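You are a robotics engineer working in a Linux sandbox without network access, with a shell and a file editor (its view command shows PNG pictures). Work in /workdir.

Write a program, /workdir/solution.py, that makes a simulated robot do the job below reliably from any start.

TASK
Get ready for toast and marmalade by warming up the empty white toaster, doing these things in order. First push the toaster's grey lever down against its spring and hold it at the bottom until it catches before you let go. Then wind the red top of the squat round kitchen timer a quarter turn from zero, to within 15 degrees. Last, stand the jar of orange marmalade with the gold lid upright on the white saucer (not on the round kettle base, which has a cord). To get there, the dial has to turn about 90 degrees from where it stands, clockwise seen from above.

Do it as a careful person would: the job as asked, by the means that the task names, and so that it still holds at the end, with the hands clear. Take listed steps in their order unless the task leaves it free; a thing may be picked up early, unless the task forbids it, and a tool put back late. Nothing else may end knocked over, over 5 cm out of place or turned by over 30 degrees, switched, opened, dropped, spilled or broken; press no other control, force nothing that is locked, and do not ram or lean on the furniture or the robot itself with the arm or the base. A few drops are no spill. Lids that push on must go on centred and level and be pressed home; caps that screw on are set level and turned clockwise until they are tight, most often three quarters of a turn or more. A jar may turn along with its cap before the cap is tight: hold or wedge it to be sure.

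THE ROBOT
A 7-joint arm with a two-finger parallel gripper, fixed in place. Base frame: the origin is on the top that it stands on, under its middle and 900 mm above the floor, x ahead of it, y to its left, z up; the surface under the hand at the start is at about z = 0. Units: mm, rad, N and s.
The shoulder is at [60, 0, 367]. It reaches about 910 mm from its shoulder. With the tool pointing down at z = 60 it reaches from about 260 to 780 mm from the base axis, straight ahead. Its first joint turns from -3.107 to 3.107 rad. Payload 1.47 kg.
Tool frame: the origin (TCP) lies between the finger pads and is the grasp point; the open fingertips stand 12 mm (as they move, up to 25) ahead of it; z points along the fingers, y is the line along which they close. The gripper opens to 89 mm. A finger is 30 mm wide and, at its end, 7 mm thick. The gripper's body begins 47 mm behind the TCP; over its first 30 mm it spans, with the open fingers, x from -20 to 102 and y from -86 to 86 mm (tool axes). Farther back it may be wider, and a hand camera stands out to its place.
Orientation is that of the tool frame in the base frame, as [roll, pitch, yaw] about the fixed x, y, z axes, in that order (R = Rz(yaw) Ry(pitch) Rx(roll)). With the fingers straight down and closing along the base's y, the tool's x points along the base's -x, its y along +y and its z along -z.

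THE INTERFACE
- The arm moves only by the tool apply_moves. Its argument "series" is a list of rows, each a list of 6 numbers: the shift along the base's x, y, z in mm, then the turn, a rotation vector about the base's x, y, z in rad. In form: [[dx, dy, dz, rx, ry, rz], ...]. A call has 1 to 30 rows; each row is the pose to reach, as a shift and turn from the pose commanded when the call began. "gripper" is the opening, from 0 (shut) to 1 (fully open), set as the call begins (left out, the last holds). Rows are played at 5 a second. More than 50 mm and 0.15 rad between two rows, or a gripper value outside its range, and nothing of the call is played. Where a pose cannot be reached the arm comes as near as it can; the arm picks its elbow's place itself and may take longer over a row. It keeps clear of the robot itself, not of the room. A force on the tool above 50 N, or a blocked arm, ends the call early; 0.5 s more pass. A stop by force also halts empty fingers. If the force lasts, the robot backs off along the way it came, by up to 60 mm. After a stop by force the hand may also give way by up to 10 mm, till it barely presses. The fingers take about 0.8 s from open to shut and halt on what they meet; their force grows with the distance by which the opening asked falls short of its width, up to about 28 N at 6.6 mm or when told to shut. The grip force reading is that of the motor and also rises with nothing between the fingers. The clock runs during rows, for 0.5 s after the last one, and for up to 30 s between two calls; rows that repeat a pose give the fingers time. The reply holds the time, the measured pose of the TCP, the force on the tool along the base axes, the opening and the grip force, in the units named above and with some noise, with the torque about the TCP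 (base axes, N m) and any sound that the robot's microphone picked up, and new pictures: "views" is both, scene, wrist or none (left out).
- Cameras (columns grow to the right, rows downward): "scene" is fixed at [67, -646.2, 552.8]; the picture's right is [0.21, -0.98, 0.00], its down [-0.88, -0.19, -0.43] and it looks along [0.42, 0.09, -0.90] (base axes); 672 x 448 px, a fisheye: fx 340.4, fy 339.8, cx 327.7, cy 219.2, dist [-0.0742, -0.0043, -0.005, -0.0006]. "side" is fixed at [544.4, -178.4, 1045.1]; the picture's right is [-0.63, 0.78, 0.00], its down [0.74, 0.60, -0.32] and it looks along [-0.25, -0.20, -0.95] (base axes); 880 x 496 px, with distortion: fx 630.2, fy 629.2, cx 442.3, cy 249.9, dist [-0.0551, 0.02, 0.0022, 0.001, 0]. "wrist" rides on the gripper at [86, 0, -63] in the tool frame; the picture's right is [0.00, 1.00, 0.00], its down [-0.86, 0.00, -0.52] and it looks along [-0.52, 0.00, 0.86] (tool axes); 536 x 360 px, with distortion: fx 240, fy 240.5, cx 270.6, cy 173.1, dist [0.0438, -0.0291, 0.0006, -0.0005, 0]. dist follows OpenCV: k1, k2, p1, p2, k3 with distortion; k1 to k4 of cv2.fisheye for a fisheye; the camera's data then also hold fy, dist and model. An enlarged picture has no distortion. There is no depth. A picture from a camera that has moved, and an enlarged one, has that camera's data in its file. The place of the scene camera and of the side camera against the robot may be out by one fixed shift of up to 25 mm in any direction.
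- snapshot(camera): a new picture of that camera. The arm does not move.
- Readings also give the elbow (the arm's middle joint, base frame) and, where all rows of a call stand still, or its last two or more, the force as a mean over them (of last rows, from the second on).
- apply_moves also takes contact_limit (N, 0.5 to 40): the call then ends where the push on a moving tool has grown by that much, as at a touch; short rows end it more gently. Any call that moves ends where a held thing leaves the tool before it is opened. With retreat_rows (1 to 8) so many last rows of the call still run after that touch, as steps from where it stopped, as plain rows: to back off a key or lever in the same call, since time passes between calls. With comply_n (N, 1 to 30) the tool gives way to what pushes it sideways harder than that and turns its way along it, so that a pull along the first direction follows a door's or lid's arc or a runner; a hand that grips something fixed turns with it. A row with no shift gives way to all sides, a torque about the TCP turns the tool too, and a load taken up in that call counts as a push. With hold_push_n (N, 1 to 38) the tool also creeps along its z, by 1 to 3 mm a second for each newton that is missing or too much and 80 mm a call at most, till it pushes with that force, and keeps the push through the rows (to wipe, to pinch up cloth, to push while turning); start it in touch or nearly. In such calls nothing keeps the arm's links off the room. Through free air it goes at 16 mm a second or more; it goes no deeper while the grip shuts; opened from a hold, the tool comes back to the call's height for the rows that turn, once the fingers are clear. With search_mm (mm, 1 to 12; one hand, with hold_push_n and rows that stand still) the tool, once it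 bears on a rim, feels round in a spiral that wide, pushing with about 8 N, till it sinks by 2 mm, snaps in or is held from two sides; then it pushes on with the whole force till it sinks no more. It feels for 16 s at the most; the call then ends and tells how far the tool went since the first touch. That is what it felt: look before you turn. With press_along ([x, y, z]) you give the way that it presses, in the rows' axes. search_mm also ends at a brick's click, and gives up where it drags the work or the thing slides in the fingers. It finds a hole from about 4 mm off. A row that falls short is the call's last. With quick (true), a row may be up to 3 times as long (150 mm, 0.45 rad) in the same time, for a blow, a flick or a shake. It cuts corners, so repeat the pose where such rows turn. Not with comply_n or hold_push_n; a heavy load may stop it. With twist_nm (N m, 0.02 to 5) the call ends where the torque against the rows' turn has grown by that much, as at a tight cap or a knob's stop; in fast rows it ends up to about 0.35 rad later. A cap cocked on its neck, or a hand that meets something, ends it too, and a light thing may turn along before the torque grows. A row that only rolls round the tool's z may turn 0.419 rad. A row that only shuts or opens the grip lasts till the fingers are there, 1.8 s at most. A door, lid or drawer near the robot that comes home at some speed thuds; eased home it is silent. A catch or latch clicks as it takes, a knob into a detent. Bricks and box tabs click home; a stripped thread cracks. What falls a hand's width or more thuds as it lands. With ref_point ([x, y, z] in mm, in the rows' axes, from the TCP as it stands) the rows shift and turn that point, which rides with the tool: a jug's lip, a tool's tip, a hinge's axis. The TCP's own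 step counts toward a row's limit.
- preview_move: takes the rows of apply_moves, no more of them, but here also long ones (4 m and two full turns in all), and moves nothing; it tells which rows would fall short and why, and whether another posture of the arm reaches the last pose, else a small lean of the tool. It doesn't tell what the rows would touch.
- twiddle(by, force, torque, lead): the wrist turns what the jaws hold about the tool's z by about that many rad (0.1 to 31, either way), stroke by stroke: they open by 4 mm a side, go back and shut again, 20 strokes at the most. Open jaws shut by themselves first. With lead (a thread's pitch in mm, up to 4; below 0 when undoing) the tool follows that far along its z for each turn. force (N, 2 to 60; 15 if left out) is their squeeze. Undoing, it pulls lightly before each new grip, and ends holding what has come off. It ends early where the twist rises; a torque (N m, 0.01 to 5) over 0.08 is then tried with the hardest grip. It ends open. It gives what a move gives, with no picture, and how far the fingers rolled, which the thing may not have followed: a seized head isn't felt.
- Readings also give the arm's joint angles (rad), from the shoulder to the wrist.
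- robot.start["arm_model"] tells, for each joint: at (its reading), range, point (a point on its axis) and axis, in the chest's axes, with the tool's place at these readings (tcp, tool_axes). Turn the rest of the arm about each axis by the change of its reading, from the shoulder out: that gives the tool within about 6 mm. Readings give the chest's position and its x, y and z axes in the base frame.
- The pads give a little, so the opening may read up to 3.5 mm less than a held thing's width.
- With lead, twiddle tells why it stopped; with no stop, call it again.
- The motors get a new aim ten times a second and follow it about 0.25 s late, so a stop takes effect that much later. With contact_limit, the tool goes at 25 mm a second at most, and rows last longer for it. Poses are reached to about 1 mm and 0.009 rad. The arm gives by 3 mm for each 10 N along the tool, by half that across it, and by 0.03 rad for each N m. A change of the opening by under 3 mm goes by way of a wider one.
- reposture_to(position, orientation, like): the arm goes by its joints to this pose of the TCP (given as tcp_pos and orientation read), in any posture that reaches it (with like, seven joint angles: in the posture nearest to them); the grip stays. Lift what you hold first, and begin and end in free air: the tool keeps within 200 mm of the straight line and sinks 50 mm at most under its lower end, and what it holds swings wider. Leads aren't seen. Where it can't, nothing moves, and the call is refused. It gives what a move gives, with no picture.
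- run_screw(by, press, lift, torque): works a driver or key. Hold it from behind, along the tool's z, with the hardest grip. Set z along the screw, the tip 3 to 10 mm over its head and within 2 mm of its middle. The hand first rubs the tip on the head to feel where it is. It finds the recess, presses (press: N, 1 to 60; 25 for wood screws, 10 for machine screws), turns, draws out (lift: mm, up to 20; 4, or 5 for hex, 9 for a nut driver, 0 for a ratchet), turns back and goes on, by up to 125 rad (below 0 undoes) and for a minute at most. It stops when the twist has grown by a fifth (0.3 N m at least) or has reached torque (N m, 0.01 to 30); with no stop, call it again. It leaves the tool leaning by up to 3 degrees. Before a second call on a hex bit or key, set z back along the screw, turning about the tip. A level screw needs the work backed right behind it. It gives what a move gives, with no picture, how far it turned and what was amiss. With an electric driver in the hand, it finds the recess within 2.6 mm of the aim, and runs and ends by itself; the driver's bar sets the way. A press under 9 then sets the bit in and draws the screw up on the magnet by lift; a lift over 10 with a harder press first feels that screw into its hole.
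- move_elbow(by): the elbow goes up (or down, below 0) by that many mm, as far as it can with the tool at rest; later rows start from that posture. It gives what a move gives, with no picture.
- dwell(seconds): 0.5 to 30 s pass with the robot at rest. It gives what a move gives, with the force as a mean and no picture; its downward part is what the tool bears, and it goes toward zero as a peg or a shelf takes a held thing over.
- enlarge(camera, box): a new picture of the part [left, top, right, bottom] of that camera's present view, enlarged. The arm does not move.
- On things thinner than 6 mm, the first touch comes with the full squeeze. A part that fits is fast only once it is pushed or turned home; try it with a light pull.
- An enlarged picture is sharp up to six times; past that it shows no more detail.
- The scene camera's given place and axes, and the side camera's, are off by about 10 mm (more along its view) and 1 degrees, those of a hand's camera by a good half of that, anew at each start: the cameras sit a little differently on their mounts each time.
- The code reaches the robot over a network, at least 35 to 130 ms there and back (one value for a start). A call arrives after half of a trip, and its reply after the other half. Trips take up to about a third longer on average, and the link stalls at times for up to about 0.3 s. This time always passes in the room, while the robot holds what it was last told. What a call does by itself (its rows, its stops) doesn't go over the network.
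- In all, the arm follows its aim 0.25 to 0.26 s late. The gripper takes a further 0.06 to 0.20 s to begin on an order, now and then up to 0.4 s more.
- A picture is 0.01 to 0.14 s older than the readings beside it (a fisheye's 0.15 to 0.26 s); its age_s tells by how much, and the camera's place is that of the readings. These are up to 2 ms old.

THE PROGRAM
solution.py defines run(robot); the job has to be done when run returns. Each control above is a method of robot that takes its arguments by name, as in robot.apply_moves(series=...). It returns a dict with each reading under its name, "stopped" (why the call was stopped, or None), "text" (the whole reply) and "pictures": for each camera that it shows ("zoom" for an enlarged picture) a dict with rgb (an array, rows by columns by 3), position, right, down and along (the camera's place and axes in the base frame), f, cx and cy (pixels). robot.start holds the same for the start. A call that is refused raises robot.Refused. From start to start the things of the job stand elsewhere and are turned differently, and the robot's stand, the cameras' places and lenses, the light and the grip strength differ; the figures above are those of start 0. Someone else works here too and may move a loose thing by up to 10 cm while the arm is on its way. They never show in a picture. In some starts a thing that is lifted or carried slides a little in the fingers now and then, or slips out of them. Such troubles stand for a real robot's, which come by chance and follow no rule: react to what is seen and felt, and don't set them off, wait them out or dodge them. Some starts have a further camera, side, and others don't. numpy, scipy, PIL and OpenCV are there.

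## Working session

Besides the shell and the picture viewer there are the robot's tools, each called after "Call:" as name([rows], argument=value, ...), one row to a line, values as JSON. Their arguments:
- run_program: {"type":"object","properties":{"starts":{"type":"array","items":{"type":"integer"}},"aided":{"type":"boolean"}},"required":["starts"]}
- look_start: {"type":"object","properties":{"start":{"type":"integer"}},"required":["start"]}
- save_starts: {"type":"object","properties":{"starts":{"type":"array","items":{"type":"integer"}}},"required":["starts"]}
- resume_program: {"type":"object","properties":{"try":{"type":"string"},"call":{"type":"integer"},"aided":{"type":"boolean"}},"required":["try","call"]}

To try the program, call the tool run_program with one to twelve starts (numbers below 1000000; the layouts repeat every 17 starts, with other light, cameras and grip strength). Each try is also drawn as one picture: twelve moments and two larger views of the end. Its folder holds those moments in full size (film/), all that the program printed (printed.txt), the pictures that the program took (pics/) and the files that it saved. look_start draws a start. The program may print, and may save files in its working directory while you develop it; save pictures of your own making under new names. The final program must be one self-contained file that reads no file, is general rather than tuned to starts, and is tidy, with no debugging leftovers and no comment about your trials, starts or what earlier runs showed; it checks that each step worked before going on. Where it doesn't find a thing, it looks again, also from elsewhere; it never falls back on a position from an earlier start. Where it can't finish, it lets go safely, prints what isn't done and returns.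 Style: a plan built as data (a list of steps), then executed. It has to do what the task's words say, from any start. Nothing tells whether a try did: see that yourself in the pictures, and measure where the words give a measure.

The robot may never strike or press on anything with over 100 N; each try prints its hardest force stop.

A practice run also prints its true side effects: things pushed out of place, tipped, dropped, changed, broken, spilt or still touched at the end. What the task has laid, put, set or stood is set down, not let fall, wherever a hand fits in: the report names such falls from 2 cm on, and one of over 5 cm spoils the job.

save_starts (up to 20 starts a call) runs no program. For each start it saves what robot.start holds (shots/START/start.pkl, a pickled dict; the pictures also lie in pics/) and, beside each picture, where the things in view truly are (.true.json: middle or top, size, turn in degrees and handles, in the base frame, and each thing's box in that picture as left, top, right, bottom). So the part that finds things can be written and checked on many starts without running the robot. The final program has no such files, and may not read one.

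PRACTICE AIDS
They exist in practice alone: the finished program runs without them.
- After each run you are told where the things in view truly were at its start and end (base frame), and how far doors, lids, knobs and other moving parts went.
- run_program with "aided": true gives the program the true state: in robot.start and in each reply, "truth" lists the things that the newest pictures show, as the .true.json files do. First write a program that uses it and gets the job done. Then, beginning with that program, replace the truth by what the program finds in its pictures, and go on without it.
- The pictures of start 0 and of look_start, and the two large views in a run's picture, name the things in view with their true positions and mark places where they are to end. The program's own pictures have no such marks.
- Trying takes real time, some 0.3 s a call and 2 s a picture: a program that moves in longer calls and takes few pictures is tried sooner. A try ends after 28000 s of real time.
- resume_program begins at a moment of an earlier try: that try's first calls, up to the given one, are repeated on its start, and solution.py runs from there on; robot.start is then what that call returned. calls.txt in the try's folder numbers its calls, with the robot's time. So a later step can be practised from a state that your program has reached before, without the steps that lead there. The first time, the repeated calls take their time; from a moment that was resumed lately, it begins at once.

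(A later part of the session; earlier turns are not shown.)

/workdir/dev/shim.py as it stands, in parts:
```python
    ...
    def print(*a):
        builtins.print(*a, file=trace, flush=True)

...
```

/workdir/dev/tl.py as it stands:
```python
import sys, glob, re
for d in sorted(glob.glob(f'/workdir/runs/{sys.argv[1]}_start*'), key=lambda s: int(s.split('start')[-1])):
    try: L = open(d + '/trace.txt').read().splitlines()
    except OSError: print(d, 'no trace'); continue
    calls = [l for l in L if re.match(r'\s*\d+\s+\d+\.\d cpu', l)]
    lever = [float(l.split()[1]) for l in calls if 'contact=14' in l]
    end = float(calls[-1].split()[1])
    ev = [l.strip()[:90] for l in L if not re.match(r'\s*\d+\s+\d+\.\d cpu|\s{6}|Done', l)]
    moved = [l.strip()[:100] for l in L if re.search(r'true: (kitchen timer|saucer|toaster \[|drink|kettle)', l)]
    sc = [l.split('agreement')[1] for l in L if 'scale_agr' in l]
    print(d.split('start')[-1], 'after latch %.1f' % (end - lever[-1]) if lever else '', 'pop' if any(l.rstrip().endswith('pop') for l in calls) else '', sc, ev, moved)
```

Call:
run_program(starts=[0,1,2,3,5,6,8,10,12,13,14,16], aided=true)

```text
start 0: the program ran to its end; ended at 85 s after 71 calls; force stops 0; side effects: none; picture: runs/012_start0/film.png
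truly, at the start (base frame, mm): toaster lever middle [666.0, -393.0, 120.0], slid to -0.0 (shut 0.0, open 58.0); dial middle [279.0, -235.0, 48.0], turned to 0.0 degrees (shut 0.0, open 355.0); orange marmalade jar middle [283.0, -456.0, 52.0], turned -156.0 degrees; saucer middle [561.0, -588.0, 10.0], turned 45.0 degrees; lid middle [283.0, -455.0, 100.0], turned -156.0 degrees; drink bottle cap middle [349.0, -26.0, 195.0], turned -93.0 degrees; kitchen timer middle [279.0, -235.0, 17.0], turned 43.0 degrees
truly, at the end (base frame, mm): toaster lever middle [666.0, -393.0, 62.0], slid to 57.7 (shut 0.0, open 58.0); dial middle [279.0, -236.0, 48.0], turned to 87.6 degrees (shut 0.0, open 355.0); orange marmalade jar middle [562.0, -587.0, 57.0], turned -119.0 degrees; saucer middle [561.0, -588.0, 10.0], turned 45.0 degrees; lid middle [562.0, -587.0, 105.0], turned -119.0 degrees; browning dial middle [572.0, -387.0, 52.0], turned to 0.0 degrees (shut 0.0, open 270.0); toaster middle [707.0, -382.0, 89.0], turned -75.0 degrees; kettle base middle [469.0, -359.0, 12.0], turned -83.0 degrees; toaster cord middle [815.0, -291.0, 161.0]; kettle cord middle [653.0, -167.0, 96.0]; kitchen timer middle [279.0, -236.0, 17.0], turned 41.0 degrees
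truly, parts that move: toaster lever slides from 0 (shut) to 58 (open) mm: -0 at the start, -0 to 57.9 on the way, 57.7 at the end; dial turns from 0 (shut) to 355 (open) degrees: 0 at the start, 0 to 91 on the way, 87.6 at the end; browning dial turns from 0 (shut) to 270 (open) degrees: 0 at the start, 0 to 0 on the way, 0 at the end; toaster cancel button slides from 0 (shut) to 4 (open) mm: -0 at the start, -0 to -0 on the way, -0 at the end
The jar has slid in the fingers; taking a new grip.

start 1: the program ran to its end; ended at 90 s after 68 calls; force stops 0; side effects: none; picture: runs/012_start1/film.png
truly, at the start (base frame, mm): toaster lever middle [737.0, -463.0, 120.0], slid to -0.0 (shut 0.0, open 58.0); dial middle [270.0, -317.0, 48.0], turned to 0.0 degrees (shut 0.0, open 355.0); orange marmalade jar middle [317.0, -500.0, 52.0], turned 52.0 degrees; saucer middle [573.0, -672.0, 10.0], turned -45.0 degrees; drink bottle cap middle [419.0, -97.0, 195.0], turned -93.0 degrees; drink bottle middle [419.0, -97.0, 102.0], turned -93.0 degrees; thyme jar lid middle [577.0, -104.0, 130.0], turned -53.0 degrees; cloves jar lid middle [542.0, -58.0, 130.0], turned -53.0 degrees; chilli jar lid middle [507.0, -12.0, 130.0], turned -53.0 degrees; oregano jar lid middle [558.0, -119.0, 78.0], turned -53.0 degrees; cumin jar lid middle [523.0, -73.0, 78.0], turned -53.0 degrees; paprika jar lid middle [488.0, -26.0, 78.0], turned -53.0 degrees; thyme jar middle [605.0, -83.0, 106.0], turned -53.0 degrees; cloves jar middle [570.0, -37.0, 106.0], turned -53.0 degrees; garlic jar lid middle [389.0, 54.0, 114.0], turned -47.0 degrees; mustard powder box middle [502.0, 118.0, 254.0], turned -73.0 degrees
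truly, at the end (base frame, mm): toaster lever middle [737.0, -463.0, 62.0], slid to 57.7 (shut 0.0, open 58.0); dial middle [268.0, -318.0, 48.0], turned to 90.1 degrees (shut 0.0, open 355.0); orange marmalade jar middle [572.0, -672.0, 57.0], turned 61.0 degrees; saucer middle [573.0, -672.0, 10.0], turned -45.0 degrees; lid middle [572.0, -672.0, 105.0], turned 61.0 degrees; toaster cancel button middle [661.0, -517.0, 52.0], slid to -0.0 (shut 0.0, open 4.0); browning dial middle [643.0, -458.0, 52.0], turned to 0.0 degrees (shut 0.0, open 270.0); kettle base middle [540.0, -429.0, 12.0], turned -83.0 degrees; toaster middle [778.0, -452.0, 89.0], turned -75.0 degrees; toaster cord middle [886.0, -361.0, 161.0]
truly, parts that move: toaster lever slides from 0 (shut) to 58 (open) mm: -0 at the start, -0 to 58 on the way, 57.7 at the end; dial turns from 0 (shut) to 355 (open) degrees: 0 at the start, 0 to 92.8 on the way, 90.1 at the end; browning dial turns from 0 (shut) to 270 (open) degrees: 0 at the start, 0 to 0 on the way, 0 at the end; toaster cancel button slides from 0 (shut) to 4 (open) mm: -0 at the start, -0 to -0 on the way, -0 at the end
      FAULT belief jar [235.0, -546.0, 0.0]

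start 2: the program ran to its end; ended at 88 s after 81 calls; force stops 0; side effects: none; picture: runs/012_start2/film.png
truly, at the start (base frame, mm): toaster lever middle [701.0, -428.0, 120.0], slid to -0.0 (shut 0.0, open 58.0); dial middle [288.0, -287.0, 48.0], turned to 0.0 degrees (shut 0.0, open 355.0); orange marmalade jar middle [396.0, -600.0, 52.0], turned 132.0 degrees; saucer middle [537.0, -636.0, 10.0], turned -45.0 degrees; drink bottle cap middle [384.0, -62.0, 195.0], turned -93.0 degrees; kitchen timer middle [288.0, -287.0, 17.0], turned -79.0 degrees; lid middle [396.0, -599.0, 100.0], turned 132.0 degrees; drink bottle middle [384.0, -62.0, 102.0], turned -93.0 degrees
truly, at the end (base frame, mm): toaster lever middle [702.0, -428.0, 62.0], slid to 57.7 (shut 0.0, open 58.0); dial middle [287.0, -288.0, 48.0], turned to 89.4 degrees (shut 0.0, open 355.0); orange marmalade jar middle [537.0, -638.0, 57.0], turned 139.0 degrees; saucer middle [537.0, -636.0, 10.0], turned -45.0 degrees; lid middle [537.0, -638.0, 105.0], turned 139.0 degrees; toaster cancel button middle [626.0, -482.0, 52.0], slid to -0.0 (shut 0.0, open 4.0); browning dial middle [607.0, -422.0, 52.0], turned to 0.0 degrees (shut 0.0, open 270.0); kettle base middle [504.0, -394.0, 12.0], turned -83.0 degrees; toaster middle [742.0, -417.0, 89.0], turned -75.0 degrees; kitchen timer middle [287.0, -288.0, 17.0], turned -79.0 degrees; toaster cord middle [850.0, -326.0, 161.0]
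truly, parts that move: toaster lever slides from 0 (shut) to 58 (open) mm: -0 at the start, -0 to 57.8 on the way, 57.7 at the end; dial turns from 0 (shut) to 355 (open) degrees: 0 at the start, 0 to 92.1 on the way, 89.4 at the end; browning dial turns from 0 (shut) to 270 (open) degrees: 0 at the start, 0 to 0 on the way, 0 at the end; toaster cancel button slides from 0 (shut) to 4 (open) mm: -0 at the start, -0 to -0 on the way, -0 at the end
      FAULT belief timer [229.0, -357.0, 0.0]

start 3: the program ran to its end; ended at 80 s after 66 calls; force stops 0; side effects: none; picture: runs/012_start3/film.png
truly, at the start (base frame, mm): toaster lever middle [702.0, -428.0, 120.0], slid to -0.0 (shut 0.0, open 58.0); dial middle [130.0, -318.0, 48.0], turned to 0.0 degrees (shut 0.0, open 355.0); orange marmalade jar middle [376.0, -536.0, 52.0], turned -133.0 degrees; saucer middle [538.0, -636.0, 10.0], turned -45.0 degrees
truly, at the end (base frame, mm): toaster lever middle [702.0, -428.0, 62.0], slid to 57.7 (shut 0.0, open 58.0); dial middle [133.0, -319.0, 48.0], turned to 90.3 degrees (shut 0.0, open 355.0); orange marmalade jar middle [539.0, -635.0, 57.0], turned -128.0 degrees; saucer middle [538.0, -636.0, 10.0], turned -45.0 degrees; lid middle [539.0, -635.0, 105.0], turned -128.0 degrees; toaster cancel button middle [626.0, -481.0, 52.0], slid to -0.0 (shut 0.0, open 4.0); browning dial middle [607.0, -422.0, 52.0], turned to 0.0 degrees (shut 0.0, open 270.0); kettle base middle [504.0, -394.0, 12.0], turned -83.0 degrees; toaster middle [743.0, -417.0, 89.0], turned -75.0 degrees; toaster cord middle [851.0, -326.0, 161.0]
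truly, parts that move: toaster lever slides from 0 (shut) to 58 (open) mm: -0 at the start, -0 to 58 on the way, 57.7 at the end; dial turns from 0 (shut) to 355 (open) degrees: 0 at the start, 0 to 92.6 on the way, 90.3 at the end; browning dial turns from 0 (shut) to 270 (open) degrees: 0 at the start, 0 to 0 on the way, 0 at the end; toaster cancel button slides from 0 (shut) to 4 (open) mm: -0 at the start, -0 to -0 on the way, -0 at the end
      FAULT belief saucer [612.0, -577.0, 0.0]

start 5: the program ran to its end; ended at 77 s after 64 calls; force stops 0; side effects: none; picture: runs/012_start5/film.png
truly, at the start (base frame, mm): toaster lever middle [701.0, -428.0, 120.0], slid to -0.0 (shut 0.0, open 58.0); dial middle [317.0, -501.0, 48.0], turned to 0.0 degrees (shut 0.0, open 355.0); orange marmalade jar middle [404.0, -580.0, 52.0], turned -142.0 degrees; saucer middle [537.0, -636.0, 10.0], turned -45.0 degrees; lid middle [404.0, -580.0, 100.0], turned -142.0 degrees; kitchen timer middle [316.0, -501.0, 18.0], turned -126.0 degrees; drink bottle cap middle [384.0, -62.0, 195.0], turned -93.0 degrees
truly, at the end (base frame, mm): toaster lever middle [702.0, -428.0, 62.0], slid to 57.7 (shut 0.0, open 58.0); dial middle [318.0, -503.0, 48.0], turned to 90.3 degrees (shut 0.0, open 355.0); orange marmalade jar middle [536.0, -637.0, 57.0], turned -134.0 degrees; saucer middle [537.0, -636.0, 10.0], turned -45.0 degrees; lid middle [536.0, -637.0, 105.0], turned -134.0 degrees; toaster cancel button middle [626.0, -482.0, 52.0], slid to -0.0 (shut 0.0, open 4.0); browning dial middle [607.0, -422.0, 52.0], turned to 0.0 degrees (shut 0.0, open 270.0); kettle base middle [504.0, -394.0, 12.0], turned -83.0 degrees; kitchen timer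 middle [318.0, -503.0, 18.0], turned -127.0 degrees; toaster middle [742.0, -417.0, 89.0], turned -75.0 degrees; toaster cord middle [850.0, -326.0, 161.0]
truly, parts that move: toaster lever slides from 0 (shut) to 58 (open) mm: -0 at the start, -0 to 58 on the way, 57.7 at the end; dial turns from 0 (shut) to 355 (open) degrees: 0 at the start, 0 to 92.7 on the way, 90.3 at the end; browning dial turns from 0 (shut) to 270 (open) degrees: 0 at the start, 0 to 0 on the way, 0 at the end; toaster cancel button slides from 0 (shut) to 4 (open) mm: -0 at the start, -0 to -0 on the way, -0 at the end
      FAULT belief saucer [505.0, -729.0, 0.0]

start 6: the program ran to its end; ended at 88 s after 71 calls; force stops 0; side effects: none; picture: runs/012_start6/film.png
truly, at the start (base frame, mm): toaster lever middle [666.0, -393.0, 120.0], slid to -0.0 (shut 0.0, open 58.0); dial middle [226.0, -251.0, 48.0], turned to 0.0 degrees (shut 0.0, open 355.0); orange marmalade jar middle [368.0, -523.0, 52.0], turned -45.0 degrees; saucer middle [543.0, -616.0, 10.0], turned -41.0 degrees; drink bottle cap middle [349.0, -26.0, 195.0], turned -93.0 degrees; thyme jar lid middle [507.0, -34.0, 130.0], turned -53.0 degrees; cloves jar lid middle [472.0, 13.0, 130.0], turned -53.0 degrees; chilli jar lid middle [437.0, 59.0, 130.0], turned -53.0 degrees; kettle plug middle [730.0, -128.0, 358.0], turned -45.0 degrees; mustard powder box middle [431.0, 188.0, 254.0], turned -73.0 degrees; thyme jar middle [534.0, -13.0, 106.0], turned -53.0 degrees; oregano jar lid middle [487.0, -48.0, 78.0], turned -53.0 degrees; cloves jar middle [499.0, 34.0, 106.0], turned -53.0 degrees; cumin jar lid middle [452.0, -2.0, 78.0], turned -53.0 degrees; drink bottle middle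 [349.0, -26.0, 102.0], turned -93.0 degrees; chilli jar middle [465.0, 80.0, 106.0], turned -53.0 degrees
truly, at the end (base frame, mm): toaster lever middle [666.0, -393.0, 62.0], slid to 57.7 (shut 0.0, open 58.0); dial middle [226.0, -251.0, 48.0], turned to 89.8 degrees (shut 0.0, open 355.0); orange marmalade jar middle [542.0, -617.0, 57.0], turned -37.0 degrees; saucer middle [543.0, -616.0, 10.0], turned -41.0 degrees; lid middle [542.0, -616.0, 105.0], turned -37.0 degrees; browning dial middle [572.0, -387.0, 52.0], turned to 0.0 degrees (shut 0.0, open 270.0); toaster middle [707.0, -382.0, 89.0], turned -75.0 degrees; kettle base middle [469.0, -358.0, 12.0], turned -83.0 degrees; toaster cord middle [815.0, -291.0, 161.0]
truly, parts that move: toaster lever slides from 0 (shut) to 58 (open) mm: -0 at the start, -0 to 58 on the way, 57.7 at the end; dial turns from 0 (shut) to 355 (open) degrees: 0 at the start, 0 to 92.5 on the way, 89.8 at the end; browning dial turns from 0 (shut) to 270 (open) degrees: 0 at the start, 0 to 0 on the way, 0 at the end; toaster cancel button slides from 0 (shut) to 4 (open) mm: -0 at the start, -0 to -0 on the way, -0 at the end; grill door turns from 0 (shut) to 88 (open) degrees: -0 at the start, -0 to -0 on the way, -0 at the end
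      FAULT belief jar [323.0, -608.0, 0.0]

start 8: the program ran to its end; ended at 99 s after 71 calls; force stops 0; side effects: none; picture: runs/012_start8/film.png
truly, at the start (base frame, mm): toaster lever middle [702.0, -428.0, 120.0], slid to -0.0 (shut 0.0, open 58.0); dial middle [253.0, -374.0, 48.0], turned to 0.0 degrees (shut 0.0, open 355.0); orange marmalade jar middle [403.0, -558.0, 52.0], turned -45.0 degrees; saucer middle [538.0, -636.0, 10.0], turned -45.0 degrees; lid middle [403.0, -558.0, 100.0], turned -45.0 degrees; kitchen timer middle [253.0, -374.0, 17.0], turned -59.0 degrees
truly, at the end (base frame, mm): toaster lever middle [702.0, -428.0, 62.0], slid to 57.7 (shut 0.0, open 58.0); dial middle [251.0, -374.0, 48.0], turned to 91.2 degrees (shut 0.0, open 355.0); orange marmalade jar middle [538.0, -635.0, 57.0], turned -39.0 degrees; saucer middle [538.0, -636.0, 10.0], turned -45.0 degrees; lid middle [538.0, -635.0, 105.0], turned -39.0 degrees; toaster cancel button middle [626.0, -481.0, 52.0], slid to -0.0 (shut 0.0, open 4.0); browning dial middle [607.0, -422.0, 52.0], turned to 0.0 degrees (shut 0.0, open 270.0); kettle base middle [504.0, -394.0, 12.0], turned -83.0 degrees; toaster middle [742.0, -417.0, 89.0], turned -75.0 degrees; kitchen timer middle [251.0, -374.0, 17.0], turned -59.0 degrees; toaster cord middle [851.0, -326.0, 161.0]; kettle cord middle [688.0, -202.0, 96.0]
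truly, parts that move: toaster lever slides from 0 (shut) to 58 (open) mm: -0 at the start, -0 to 57.9 on the way, 57.7 at the end; dial turns from 0 (shut) to 355 (open) degrees: 0 at the start, 0 to 93.3 on the way, 91.2 at the end; browning dial turns from 0 (shut) to 270 (open) degrees: 0 at the start, 0 to 0 on the way, 0 at the end; toaster cancel button slides from 0 (shut) to 4 (open) mm: -0 at the start, -0 to -0 on the way, -0 at the end
      FAULT belief timer [162.0, -346.0, 0.0]

start 10: the program ran to its end; ended at 92 s after 75 calls; force stops 0; side effects: none; picture: runs/012_start10/film.png
truly, at the start (base frame, mm): toaster lever middle [702.0, -428.0, 120.0], slid to -0.0 (shut 0.0, open 58.0); dial middle [315.0, -514.0, 48.0], turned to 0.0 degrees (shut 0.0, open 355.0); orange marmalade jar middle [229.0, -380.0, 52.0], turned 176.0 degrees; saucer middle [538.0, -636.0, 10.0], turned -45.0 degrees; drink bottle cap middle [384.0, -61.0, 195.0], turned -93.0 degrees; lid middle [229.0, -380.0, 100.0], turned 176.0 degrees; thyme jar lid middle [542.0, -69.0, 130.0], turned -53.0 degrees; kettle base middle [504.0, -394.0, 12.0], turned -83.0 degrees; browning dial middle [607.0, -422.0, 52.0], turned to 0.0 degrees (shut 0.0, open 270.0); drink bottle middle [384.0, -61.0, 102.0], turned -93.0 degrees; oregano jar lid middle [523.0, -84.0, 78.0], turned -53.0 degrees; kettle plug middle [766.0, -163.0, 358.0], turned -45.0 degrees; cloves jar lid middle [507.0, -23.0, 130.0], turned -53.0 degrees; kettle cord middle [688.0, -202.0, 96.0]; cumin jar lid middle [488.0, -37.0, 78.0], turned -53.0 degrees; kitchen timer middle [314.0, -514.0, 18.0], turned -147.0 degrees
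truly, at the end (base frame, mm): toaster lever middle [702.0, -428.0, 62.0], slid to 57.7 (shut 0.0, open 58.0); dial middle [312.0, -512.0, 48.0], turned to 83.9 degrees (shut 0.0, open 355.0); orange marmalade jar middle [538.0, -637.0, 57.0], turned -156.0 degrees; saucer middle [538.0, -636.0, 10.0], turned -45.0 degrees; lid middle [538.0, -637.0, 105.0], turned -156.0 degrees; toaster cancel button middle [626.0, -481.0, 52.0], slid to -0.0 (shut 0.0, open 4.0); browning dial middle [607.0, -422.0, 52.0], turned to 0.0 degrees (shut 0.0, open 270.0); kettle base middle [504.0, -394.0, 12.0], turned -83.0 degrees; kitchen timer middle [312.0, -513.0, 18.0], turned -152.0 degrees; toaster middle [742.0, -417.0, 89.0], turned -75.0 degrees; toaster cord middle [851.0, -326.0, 161.0]
truly, parts that move: toaster lever slides from 0 (shut) to 58 (open) mm: -0 at the start, -0 to 58 on the way, 57.7 at the end; dial turns from 0 (shut) to 355 (open) degrees: 0 at the start, 0 to 87.1 on the way, 83.9 at the end; browning dial turns from 0 (shut) to 270 (open) degrees: 0 at the start, 0 to 0 on the way, 0 at the end; toaster cancel button slides from 0 (shut) to 4 (open) mm: -0 at the start, -0 to -0 on the way, -0 at the end
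      FAULT slip at 140
Trying to stand the jar on the saucer: the held thing left the tool

start 12: the program ran to its end; ended at 127 s after 110 calls; force stops 0; side effects: jam jar tipped; jam jar was dropped, not set down; picture: runs/012_start12/film.png
truly, at the start (base frame, mm): toaster lever middle [737.0, -463.0, 120.0], slid to -0.0 (shut 0.0, open 58.0); dial middle [275.0, -433.0, 48.0], turned to 0.0 degrees (shut 0.0, open 355.0); orange marmalade jar middle [388.0, -581.0, 52.0], turned 35.0 degrees; saucer middle [573.0, -672.0, 10.0], turned -45.0 degrees; lid middle [389.0, -580.0, 100.0], turned 35.0 degrees; kitchen timer middle [275.0, -433.0, 17.0], turned -62.0 degrees; drink bottle cap middle [419.0, -97.0, 195.0], turned -93.0 degrees
truly, at the end (base frame, mm): toaster lever middle [737.0, -463.0, 120.0], slid to -0.0 (shut 0.0, open 58.0); dial middle [274.0, -434.0, 48.0], turned to 82.2 degrees (shut 0.0, open 355.0); orange marmalade jar middle [432.0, -607.0, 36.0], turned 65.0 degrees; saucer middle [573.0, -671.0, 10.0], turned -45.0 degrees; lid middle [388.0, -586.0, 36.0], turned 65.0 degrees; kitchen timer middle [274.0, -434.0, 17.0], turned -67.0 degrees; kettle base middle [540.0, -429.0, 12.0], turned -83.0 degrees; browning dial middle [643.0, -458.0, 52.0], turned to 0.0 degrees (shut 0.0, open 270.0); toaster cancel button middle [661.0, -517.0, 52.0], slid to -0.0 (shut 0.0, open 4.0)
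truly, parts that move: toaster lever slides from 0 (shut) to 58 (open) mm: -0 at the start, -0 to 57.9 on the way, -0 at the end; dial turns from 0 (shut) to 355 (open) degrees: 0 at the start, 0 to 88.9 on the way, 82.2 at the end; browning dial turns from 0 (shut) to 270 (open) degrees: 0 at the start, 0 to 0 on the way, 0 at the end; toaster cancel button slides from 0 (shut) to 4 (open) mm: -0 at the start, -0 to -0 on the way, -0 at the end
      FAULT slip at 72
Trying to stand the jar on the saucer: the held thing left the tool
Trying to stand the jar on the saucer: the jar is not to be seen
Trying to stand the jar on the saucer: the jar is not to be seen
Trying to stand the jar on the saucer: the jar is not to be seen
Trying to stand the jar on the saucer: the jar is not to be seen
Trying to stand the jar on the saucer: the jar is not to be seen
Not done: stand the jar on the saucer.

start 13: the program ran to its end; ended at 89 s after 78 calls; force stops 0; side effects: none; picture: runs/012_start13/film.png
truly, at the start (base frame, mm): toaster lever middle [701.0, -428.0, 120.0], slid to -0.0 (shut 0.0, open 58.0); dial middle [243.0, -390.0, 48.0], turned to 0.0 degrees (shut 0.0, open 355.0); orange marmalade jar middle [331.0, -505.0, 52.0], turned 68.0 degrees; saucer middle [537.0, -636.0, 10.0], turned -45.0 degrees; drink bottle cap middle [384.0, -62.0, 195.0], turned -93.0 degrees; lid middle [331.0, -505.0, 100.0], turned 68.0 degrees; drink bottle middle [384.0, -62.0, 102.0], turned -93.0 degrees; kitchen timer middle [243.0, -390.0, 17.0], turned -1.0 degrees; thyme jar lid middle [542.0, -69.0, 130.0], turned -53.0 degrees; cloves jar lid middle [507.0, -23.0, 130.0], turned -53.0 degrees
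truly, at the end (base frame, mm): toaster lever middle [702.0, -428.0, 62.0], slid to 57.7 (shut 0.0, open 58.0); dial middle [243.0, -392.0, 48.0], turned to 88.6 degrees (shut 0.0, open 355.0); orange marmalade jar middle [526.0, -626.0, 59.0], turned 84.0 degrees; saucer middle [538.0, -636.0, 10.0], turned -45.0 degrees; lid middle [530.0, -628.0, 107.0], turned 84.0 degrees; toaster cancel button middle [626.0, -482.0, 52.0], slid to -0.0 (shut 0.0, open 4.0); browning dial middle [607.0, -422.0, 52.0], turned to 0.0 degrees (shut 0.0, open 270.0); kettle base middle [504.0, -394.0, 12.0], turned -83.0 degrees; toaster middle [742.0, -417.0, 89.0], turned -75.0 degrees; kitchen timer middle [243.0, -392.0, 17.0], turned -3.0 degrees; toaster cord middle [850.0, -326.0, 161.0]
truly, parts that move: toaster lever slides from 0 (shut) to 58 (open) mm: -0 at the start, -0 to 57.9 on the way, 57.7 at the end; dial turns from 0 (shut) to 355 (open) degrees: 0 at the start, 0 to 91.6 on the way, 88.6 at the end; browning dial turns from 0 (shut) to 270 (open) degrees: 0 at the start, 0 to 0 on the way, 0 at the end; toaster cancel button slides from 0 (shut) to 4 (open) mm: -0 at the start, -0 to -0 on the way, -0 at the end
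      FAULT slip at 40
Trying to stand the jar on the saucer: the held thing left the tool

start 14: the program ran to its end; ended at 132 s after 113 calls; force stops 0; side effects: jam jar tipped; picture: runs/012_start14/film.png
truly, at the start (base frame, mm): toaster lever middle [702.0, -428.0, 120.0], slid to -0.0 (shut 0.0, open 58.0); dial middle [238.0, -378.0, 48.0], turned to 0.0 degrees (shut 0.0, open 355.0); orange marmalade jar middle [346.0, -526.0, 52.0], turned 54.0 degrees; saucer middle [538.0, -636.0, 10.0], turned -45.0 degrees; lid middle [346.0, -525.0, 100.0], turned 54.0 degrees; kitchen timer middle [238.0, -378.0, 17.0], turned -180.0 degrees
truly, at the end (base frame, mm): toaster lever middle [702.0, -428.0, 120.0], slid to -0.0 (shut 0.0, open 58.0); dial middle [239.0, -379.0, 48.0], turned to 84.5 degrees (shut 0.0, open 355.0); orange marmalade jar middle [399.0, -539.0, 36.0], turned 49.0 degrees; saucer middle [538.0, -636.0, 10.0], turned -45.0 degrees; lid middle [363.0, -507.0, 36.0], turned 49.0 degrees; kitchen timer middle [239.0, -379.0, 17.0], turned 179.0 degrees; kettle base middle [504.0, -394.0, 12.0], turned -83.0 degrees; browning dial middle [607.0, -422.0, 52.0], turned to 0.0 degrees (shut 0.0, open 270.0); toaster cancel button middle [626.0, -481.0, 52.0], slid to -0.0 (shut 0.0, open 4.0)
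truly, parts that move: toaster lever slides from 0 (shut) to 58 (open) mm: -0 at the start, -0 to 57.9 on the way, -0 at the end; dial turns from 0 (shut) to 355 (open) degrees: 0 at the start, 0 to 91.3 on the way, 84.5 at the end; browning dial turns from 0 (shut) to 270 (open) degrees: 0 at the start, 0 to 0 on the way, 0 at the end; toaster cancel button slides from 0 (shut) to 4 (open) mm: -0 at the start, -0 to -0 on the way, -0 at the end
      FAULT slip at 95
Trying to stand the jar on the saucer: the held thing left the tool
Trying to stand the jar on the saucer: the jar is not to be seen
Trying to stand the jar on the saucer: the jar is not to be seen
Trying to stand the jar on the saucer: the jar is not to be seen
Trying to stand the jar on the saucer: the jar is not to be seen
Trying to stand the jar on the saucer: the jar is not to be seen
Not done: stand the jar on the saucer.

start 16: the program ran to its end; ended at 82 s after 66 calls; force stops 0; side effects: none; picture: runs/012_start16/film.png
truly, at the start (base frame, mm): toaster lever middle [737.0, -463.0, 120.0], slid to -0.0 (shut 0.0, open 58.0); dial middle [291.0, -361.0, 48.0], turned to 0.0 degrees (shut 0.0, open 355.0); orange marmalade jar middle [408.0, -591.0, 52.0], turned 124.0 degrees; saucer middle [573.0, -672.0, 10.0], turned -45.0 degrees; drink bottle cap middle [419.0, -97.0, 195.0], turned -93.0 degrees; drink bottle middle [419.0, -97.0, 102.0], turned -93.0 degrees; kitchen timer middle [291.0, -361.0, 17.0], turned 56.0 degrees; thyme jar lid middle [577.0, -105.0, 130.0], turned -53.0 degrees; lid middle [408.0, -590.0, 100.0], turned 124.0 degrees; cloves jar lid middle [542.0, -58.0, 130.0], turned -53.0 degrees
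truly, at the end (base frame, mm): toaster lever middle [737.0, -464.0, 62.0], slid to 57.7 (shut 0.0, open 58.0); dial middle [291.0, -361.0, 48.0], turned to 90.1 degrees (shut 0.0, open 355.0); orange marmalade jar middle [572.0, -673.0, 57.0], turned 131.0 degrees; saucer middle [573.0, -672.0, 10.0], turned -45.0 degrees; lid middle [572.0, -673.0, 105.0], turned 131.0 degrees; toaster cancel button middle [661.0, -517.0, 52.0], slid to -0.0 (shut 0.0, open 4.0); browning dial middle [642.0, -458.0, 52.0], turned to 0.0 degrees (shut 0.0, open 270.0); kettle base middle [540.0, -429.0, 12.0], turned -83.0 degrees; toaster middle [778.0, -453.0, 89.0], turned -75.0 degrees; kitchen timer middle [291.0, -361.0, 17.0], turned 55.0 degrees; toaster cord middle [886.0, -362.0, 161.0]
truly, parts that move: toaster lever slides from 0 (shut) to 58 (open) mm: -0 at the start, -0 to 58 on the way, 57.7 at the end; dial turns from 0 (shut) to 355 (open) degrees: 0 at the start, 0 to 92.3 on the way, 90.1 at the end; browning dial turns from 0 (shut) to 270 (open) degrees: 0 at the start, 0 to 0 on the way, 0 at the end; toaster cancel button slides from 0 (shut) to 4 (open) mm: -0 at the start, -0 to -0 on the way, -0 at the end
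      FAULT belief timer [196.0, -360.0, 0.0]
      FAULT belief toaster [725.0, -508.0, 15.0]
```

View /workdir/runs/012_start14/film.png

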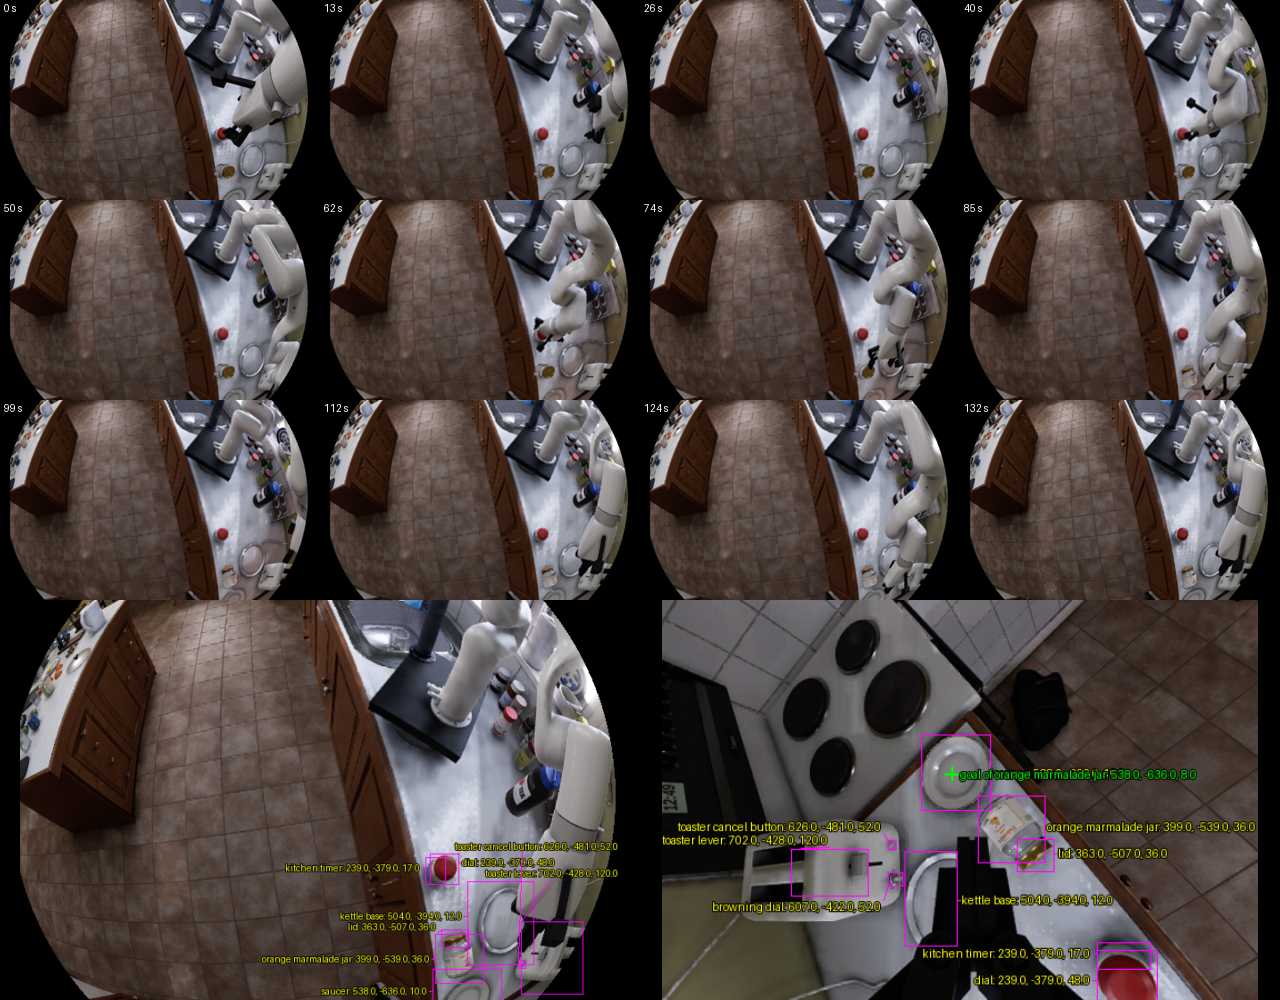

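```bash
cd /workdir; python3 dev/tl.py 012 | cut -c1-220; for s in 12 14 13; do echo == $s; grep -A14 -B4 'FAULT slip' runs/012_start$s/trace.txt | cut -c1-150; done; echo == 0; grep -B7 -A3 'has slid' runs/012_start0/trace.txt | cut -c1-150
```

```text
0 after latch 37.0  [' (89, 0.87, 0.83)'] ['The jar has slid in the fingers; taking a new grip.'] []
1 after latch 32.8  [' (92, 0.96, 0.69)'] [] []
2 after latch 40.0  [' (91, 0.96, 0.79)'] [] []
3 after latch 30.5  [' (92, 0.92, 0.59)'] [] []
5 after latch 28.9  [' (92, 0.89, 0.78)'] [] []
6 after latch 36.5  [' (91, 0.89, 0.66)'] [] []
8 after latch 37.6  [' (95, 0.92, 0.6)'] [] []
10 after latch 41.4  [' (87, 0.89, 0.65)'] ['Trying to stand the jar on the saucer: the held thing left the tool'] []
12 after latch 75.9 pop [' (90, 0.86, 0.83)'] ['Trying to stand the jar on the saucer: the held thing left the tool', 'Trying to stand the jar on the saucer: the jar is not to be seen', 'Trying to stand the jar on the sa
13 after latch 39.9  [' (92, 0.96, 0.76)'] ['Trying to stand the jar on the saucer: the held thing left the tool'] []
14 after latch 77.3 pop [' (91, 0.88, 0.65)'] ['Trying to stand the jar on the saucer: the held thing left the tool', 'Trying to stand the jar on the saucer: the jar is not to be seen', 'Trying to stand the jar on the sa
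16 after latch 31.3  [' (92, 0.9, 0.74)'] [] []
== 12
 55  73.7 cpu 0.1 apply5  [453, -606, 112] err 0.6 F [-0.3, 0.0, -2.1] w 71.7 [-1.0, 1.0, -0.0, 1.7, -0.0, -0.4, 0.0]  
      true: orange marmalade jar [389.0, -580.0, 52.0] -> [457.0, -614.0, 92.0] yaw 36.0 39.0 tilt 1
      find_jar_near [457.4, -611.5, 39.1]
      see saucer [571.9, -669.5, 0.0] [-1.1, 2.5]
      FAULT slip at 72
 57  75.0 cpu 0.1 apply3  [503, -632, 114] err 0.9 F [-0.1, 0.4, -1.1] w 71.7 [-1.0, 1.1, -0.0, 1.5, -0.0, -0.3, 0.0]  
      true: orange marmalade jar [457.0, -614.0, 92.0] -> [507.0, -639.0, 93.0] yaw 39.0 41.0 tilt 1
 58  76.3 cpu 0.0 apply1 gripper=1.0 [503, -632, 113] err 0.6 F [0.4, -0.5, 0.0] w 88.8 [-1.0, 1.1, 0.0, 1.5, -0.0, -0.3, 0.0]  
      true: orange marmalade jar [507.0, -639.0, 93.0] -> [432.0, -606.0, 36.0] yaw 41.0 65.0 tilt 90
 59  77.3 cpu 0.0 apply2  [502, -632, 144] err 1.0 F [0.1, 0.0, -0.5] w 88.8 [-1.0, 1.0, 0.0, 1.5, -0.0, -0.3, 0.0]  
 60  78.7 cpu 0.0 apply1 gripper=0.0 [503, -632, 145] err 0.5 F [0.4, 0.1, 0.8] w 0.1 [-1.0, 1.0, -0.0, 1.5, -0.0, -0.3, 0.0]  
Trying to stand the jar on the saucer: the held thing left the tool
 61  79.7 cpu 0.0 apply2  [496, -621, 196] err 1.3 F [-0.1, -0.7, -0.3] w 0.1 [-1.0, 0.8, -0.0, 1.7, -0.0, -0.2, 0.0]  
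      see timer MISSED 
      see saucer [572.5, -669.5, 0.0] [-0.5, 1.5]
      see jar MISSED 
 63  81.3 cpu 0.1 repos  [427, -522, 308]  F [0.7, -0.3, 0.9] w 0.1 [-0.9, 0.3, -0.0, 2.3, -0.0, -0.4, 0.0]  
      see jar MISSED 
 65  82.6 cpu 0.0 repos  [400, -484, 408]  F [-0.4, 0.4, 0.3] w 0.1 [-0.9, -0.0, -0.0, 2.4, 0.0, -0.2, -0.0]  
== 14
 58  79.8 cpu 0.2 apply5  [420, -562, 112] err 1.5 F [0.3, 0.2, -1.4] w 71.7 [-1.0, 0.9, -0.0, 2.0, 0.0, -0.6, -0.0]  
      true: orange marmalade jar [347.0, -525.0, 52.0] -> [424.0, -569.0, 91.0] yaw 54.0 59.0 tilt 1
      find_jar_near [425.1, -567.0, 39.9]
      see saucer [537.7, -635.5, 0.0] [-0.3, 0.5]
      FAULT slip at 95
 60  80.9 cpu 0.1 apply2  [450, -582, 110] err 2.7 F [-0.6, 0.5, -2.2] w 71.7 [-1.0, 0.9, 0.0, 1.8, -0.0, -0.5, -0.0]  
      true: orange marmalade jar [424.0, -569.0, 91.0] -> [454.0, -589.0, 89.0] yaw 59.0 60.0 tilt 1
 61  82.1 cpu 0.0 apply1 gripper=1.0 [452, -582, 114] err 2.1 F [-0.6, 0.0, 0.3] w 89.1 [-1.0, 0.9, 0.0, 1.8, -0.0, -0.5, -0.0]  
      true: orange marmalade jar [454.0, -589.0, 89.0] -> [399.0, -539.0, 36.0] yaw 60.0 49.0 tilt 90
 62  83.1 cpu 0.0 apply2  [451, -580, 145] err 0.8 F [0.0, 0.1, -0.4] w 89.1 [-1.0, 0.8, -0.0, 1.9, 0.0, -0.5, -0.0]  
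 63  84.3 cpu 0.0 apply1 gripper=0.0 [452, -582, 146] err 1.2 F [0.5, -0.8, -0.6] w 0.3 [-1.0, 0.8, 0.0, 1.9, -0.0, -0.4, -0.0]  
Trying to stand the jar on the saucer: the held thing left the tool
 64  85.3 cpu 0.0 apply2  [444, -569, 194] err 2.7 F [0.3, 0.3, -0.1] w 0.3 [-1.0, 0.7, 0.0, 2.0, -0.0, -0.4, -0.0]  
      see timer MISSED 
      see saucer [538.3, -636.1, 0.0] [0.3, -0.1]
      see jar MISSED 
 66  86.8 cpu 0.1 repos  [396, -496, 326]  F [-0.1, -0.6, -0.7] w 0.3 [-1.0, 0.1, 0.0, 2.3, -0.0, -0.2, 0.0]  
      see jar MISSED 
 68  88.2 cpu 0.0 repos  [377, -469, 432]  F [-0.2, -0.4, 1.0] w 0.3 [-1.3, -0.2, 0.3, 2.3, 0.2, 0.1, -0.1]  
== 13
 57  72.5 cpu 0.1 apply3  [471, -591, 112] err 0.8 F [0.1, 0.1, -1.9] w 70.6 [-1.0, 1.0, -0.0, 1.8, -0.0, -0.5, 0.0]  
      true: orange marmalade jar [427.0, -567.0, 96.0] -> [476.0, -598.0, 94.0] yaw 72.0 74.0 tilt 1
      find_jar_near [475.3, -597.5, 39.7]
      see saucer MISSED 
      FAULT slip at 40
 59  73.5 cpu 0.0 apply1  [494, -605, 112] err 3.3 F [0.1, -0.8, -1.9] w 70.6 [-0.9, 1.0, -0.0, 1.6, -0.0, -0.4, 0.0]  
      true: orange marmalade jar [476.0, -598.0, 94.0] -> [499.0, -612.0, 93.0] yaw 74.0 75.0 tilt 1
 60  74.8 cpu 0.0 apply1 gripper=1.0 [496, -607, 113] err 0.8 F [-0.1, -0.3, 0.0] w 89.1 [-0.9, 1.0, -0.0, 1.6, -0.0, -0.4, 0.0]  
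      true: orange marmalade jar [499.0, -612.0, 93.0] -> [516.0, -624.0, 61.0] yaw 75.0 80.0 tilt 14
 61  75.8 cpu 0.0 apply2  [497, -606, 144] err 2.1 F [0.0, -0.1, -0.5] w 89.1 [-0.9, 0.9, -0.0, 1.7, -0.0, -0.3, 0.0]  
 62  77.0 cpu 0.0 apply1 gripper=0.0 [496, -608, 145] err 1.0 F [-0.5, 1.0, -0.4] w 0.0 [-0.9, 0.9, -0.0, 1.7, -0.0, -0.3, 0.0]  
Trying to stand the jar on the saucer: the held thing left the tool
 63  78.0 cpu 0.0 apply2  [488, -598, 194] err 1.2 F [0.3, 0.2, 0.2] w 0.0 [-0.9, 0.8, -0.0, 1.8, -0.0, -0.3, 0.0]  
      see timer MISSED 
      see saucer [537.6, -636.7, 0.0] [-0.4, 0.3]
      see jar [525.9, -630.8, 0.0] [9.9, -6.8]
      see timer MISSED 
      see saucer [537.5, -636.5, 0.0] [-0.5, 0.5]
      see jar [526.0, -630.6, 0.0] [10.0, -6.6]
== 0
 53  68.5 cpu 0.0 apply1 gripper=0.0 [279, -448, 72] err 0.5 F [-0.0, -0.0, 0.1] w 71.6 [-1.1, 0.8, -0.0, 2.5, -0.0, -1.1, 0.0]  
      find_jar_near [281.5, -453.7, 0.2]
      see saucer MISSED 
 55  71.7 cpu 0.2 apply8  [437, -524, 112] err 0.7 F [0.1, 0.4, 0.2] w 60.3 [-1.0, 0.8, 0.0, 2.1, -0.0, -0.6, -0.0]  
      true: orange marmalade jar [283.0, -456.0, 52.0] -> [429.0, -519.0, 54.0] yaw -156.0 -129.0 tilt 4
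      find_jar_near [430.7, -517.2, -8.1]
      see saucer [559.8, -586.7, 0.0] [-1.2, 1.3]
The jar has slid in the fingers; taking a new grip.
 57  72.8 cpu 0.0 apply3 contact=3.0 [437, -525, 111] err 11.6 F [-0.4, 0.3, 0.1] w 60.3 [-1.0, 0.8, 0.0, 2.1, -0.0, -0.6, -0.0] stopped in row 2: the
      find_jar_near [431.0, -517.9, -8.2]
      see saucer [559.6, -586.6, 0.0] [-1.4, 1.4]
```

```bash
cd /workdir; python3 - <<'E'
import glob,re,ast
import numpy as np
rows=[]
for d in sorted(glob.glob('runs/01[012]_start*')):
    L=open(d+'/trace.txt').read().splitlines()
    out=[];tcp=None;true=None
    for l in L:
        m=re.match(r'\s*\d+\s+[\d.]+ cpu.*?\[(-?\d+), (-?\d+), (-?\d+)\]',l)
        if m: tcp=[int(x) for x in m.groups()]
        m=re.search(r'true: orange.*-> (\[.*?\])',l)
        if m: true=ast.literal_eval(m.group(1))
        m=re.search(r'find_jar_near (\[.*\])',l)
        if m and true and tcp[2]>100 and tcp[2]<130:
            f=ast.literal_eval(m.group(1)); out.append((tcp[2]-true[2], true[2]-52, round(f[2]-(true[2]-52),1)))
    print(d[5:],out)
E
ls runs/012_start0/pics | tr '\n' ' '; cat dev/ds.py; grep -n 'mount' runs/012_start0/trace.txt | cut -c1-80
```

```text
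010_start0 []
010_start1 []
010_start12 []
010_start13 []
010_start14 []
010_start15 []
010_start16 []
010_start17 []
010_start18 []
010_start19 []
010_start20 []
010_start21 []
011_start1037 [(21.0, 40.0, 0.4), (20.0, 40.0, 0.2), (20.0, 40.0, 0.3)]
011_start173456 [(21.0, 41.0, -0.1), (21.0, 39.0, 0.8), (20.0, 41.0, 0.0)]
011_start2058 [(21.0, 37.0, 1.3), (22.0, 39.0, 1.8), (21.0, 38.0, 1.1)]
011_start284567 [(20.0, 41.0, -0.8), (20.0, 41.0, -0.4), (19.0, 42.0, -0.2)]
011_start3061 [(22.0, 40.0, 0.8), (21.0, 39.0, -0.1), (21.0, 40.0, 0.2)]
011_start395678 [(60.0, 4.0, -4.8), (57.0, 4.0, -7.8), (20.0, 43.0, -2.9), (20.0, 43.0, -2.7), (20.0, 44.0, -1.9)]
011_start40123 [(21.0, 40.0, 0.2), (20.0, 39.0, 0.3), (21.0, 40.0, 1.3)]
011_start506789 [(21.0, 40.0, -0.8), (20.0, 42.0, -1.4), (21.0, 43.0, -0.8)]
011_start51234 [(20.0, 42.0, -0.9), (20.0, 39.0, -0.5), (20.0, 40.0, -0.4)]
011_start62345 [(22.0, 41.0, -0.3), (23.0, 40.0, -0.8), (22.0, 40.0, -0.4)]
011_start717890 [(21.0, 41.0, -1.4), (20.0, 42.0, -1.2), (20.0, 41.0, -1.4)]
011_start928901 [(18.0, 40.0, -1.4), (18.0, 43.0, -1.8), (18.0, 42.0, -0.9)]
012_start0 [(58.0, 2.0, -10.1), (57.0, 2.0, -10.2), (22.0, 38.0, 0.1), (21.0, 41.0, 0.0), (21.0, 40.0, 0.0)]
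012_start1 [(20.0, 42.0, -1.4), (20.0, 41.0, -1.8), (20.0, 41.0, -0.5)]
012_start10 [(20.0, 42.0, -0.5), (19.0, 39.0, -1.1), (20.0, 43.0, -1.2)]
012_start12 [(20.0, 40.0, -0.9)]
012_start13 [(19.0, 44.0, -1.6), (18.0, 42.0, -2.3), (12.0, 46.0, -5.1), (12.0, 44.0, -3.8)]
012_start14 [(21.0, 39.0, 0.9)]
012_start16 [(20.0, 40.0, 0.5), (21.0, 39.0, 0.5), (20.0, 39.0, 0.7)]
012_start2 [(18.0, 41.0, -1.2), (18.0, 43.0, -1.2), (18.0, 40.0, -1.0)]
012_start3 [(19.0, 41.0, 0.2), (19.0, 41.0, 0.0), (19.0, 39.0, 0.3)]
012_start5 [(20.0, 40.0, 0.9), (20.0, 39.0, 0.4), (20.0, 40.0, -0.3)]
012_start6 [(21.0, 40.0, 0.5), (22.0, 40.0, 0.5), (21.0, 38.0, 0.1)]
012_start8 [(21.0, 43.0, -1.5), (21.0, 42.0, -1.8), (22.0, 40.0, -0.3)]
000_scene.json 000_scene.png 000_side.json 000_side.png 000_wrist.json 000_wrist.png 002_wrist.json 002_wrist.png 005_wrist.json 005_wrist.png 007_wrist.json 007_wrist.png 010_wrist.json 010_wrist.png 012_wrist.json 012_wrist.png 015_wrist.json 015_wrist.png 017_wrist.json 017_wrist.png 020_wrist.json 020_wrist.png 022_wrist.json 022_wrist.png 023_wrist.json 023_wrist.png 024_zoom.json 024_zoom.png 026_wrist.json 026_wrist.png 027_zoom.json 027_zoom.png 029_wrist.json 029_wrist.png 030_zoom.json 030_zoom.png 033_wrist.json 033_wrist.png 034_zoom.json 034_zoom.png 036_wrist.json 036_wrist.png 040_wrist.json 040_wrist.png 045_wrist.json 045_wrist.png 047_wrist.json 047_wrist.png 050_wrist.json 050_wrist.png 055_wrist.json 055_wrist.png 056_zoom.json 056_zoom.png 058_wrist.json 058_wrist.png 060_wrist.json 060_wrist.png 064_wrist.json 064_wrist.png 066_wrist.json 066_wrist.png 069_wrist.json 069_wrist.png 072_wrist.json 072_wrist.png 074_wrist.json 074_wrist.png 077_wrist.json 077_wrist.png 079_wrist.json 079_wrist.png 081_wrist.json 081_wrist.png 084_wrist.json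 084_wrist.png import sys, json, glob, re, cv2, numpy as np, importlib.util
spec = importlib.util.spec_from_file_location('f', '/workdir/dev/final.py'); f = importlib.util.module_from_spec(spec); spec.loader.exec_module(f)
def load(p):
    d = json.load(open(p[:-4] + '.json')); d['rgb'] = cv2.imread(p)[..., ::-1]; return d
def runs(pat):
    for d in sorted(glob.glob(f'/workdir/runs/{pat}')):
        try: txt = open(d + '/trace.txt').read()
        except OSError: txt = open(d + '/printed.txt').read()
        m = re.findall(r'mount \[([^\]]*)\] \[([^\]]*)\]', txt)
        if not m: continue
        m = m[-1]
        mount = np.array([*map(float, m[0].split()), *np.radians(list(map(float, m[1].split())))])
        true = {}
        for n in ('saucer', 'timer', 'jar', 'toaster'):
            s = re.search(r'see %s (\[[^\]]*\]) (\[[^\]]*\])' % n, txt)
            if s: true[n] = np.array([*(np.array(eval(s[1]))[:2] - eval(s[2])), 0.0])
        yield d, mount, true, txt
12:      mount [ 0.7 -6.   5.9] [ 0.36  0.15 -0.12] {'timer': [277.0, -230.0, 0.
32:      mount [ 0.7 -6.4  6.2] [ 0.36  0.16 -0.09] {'timer': [279.0, -235.0, 0.
```

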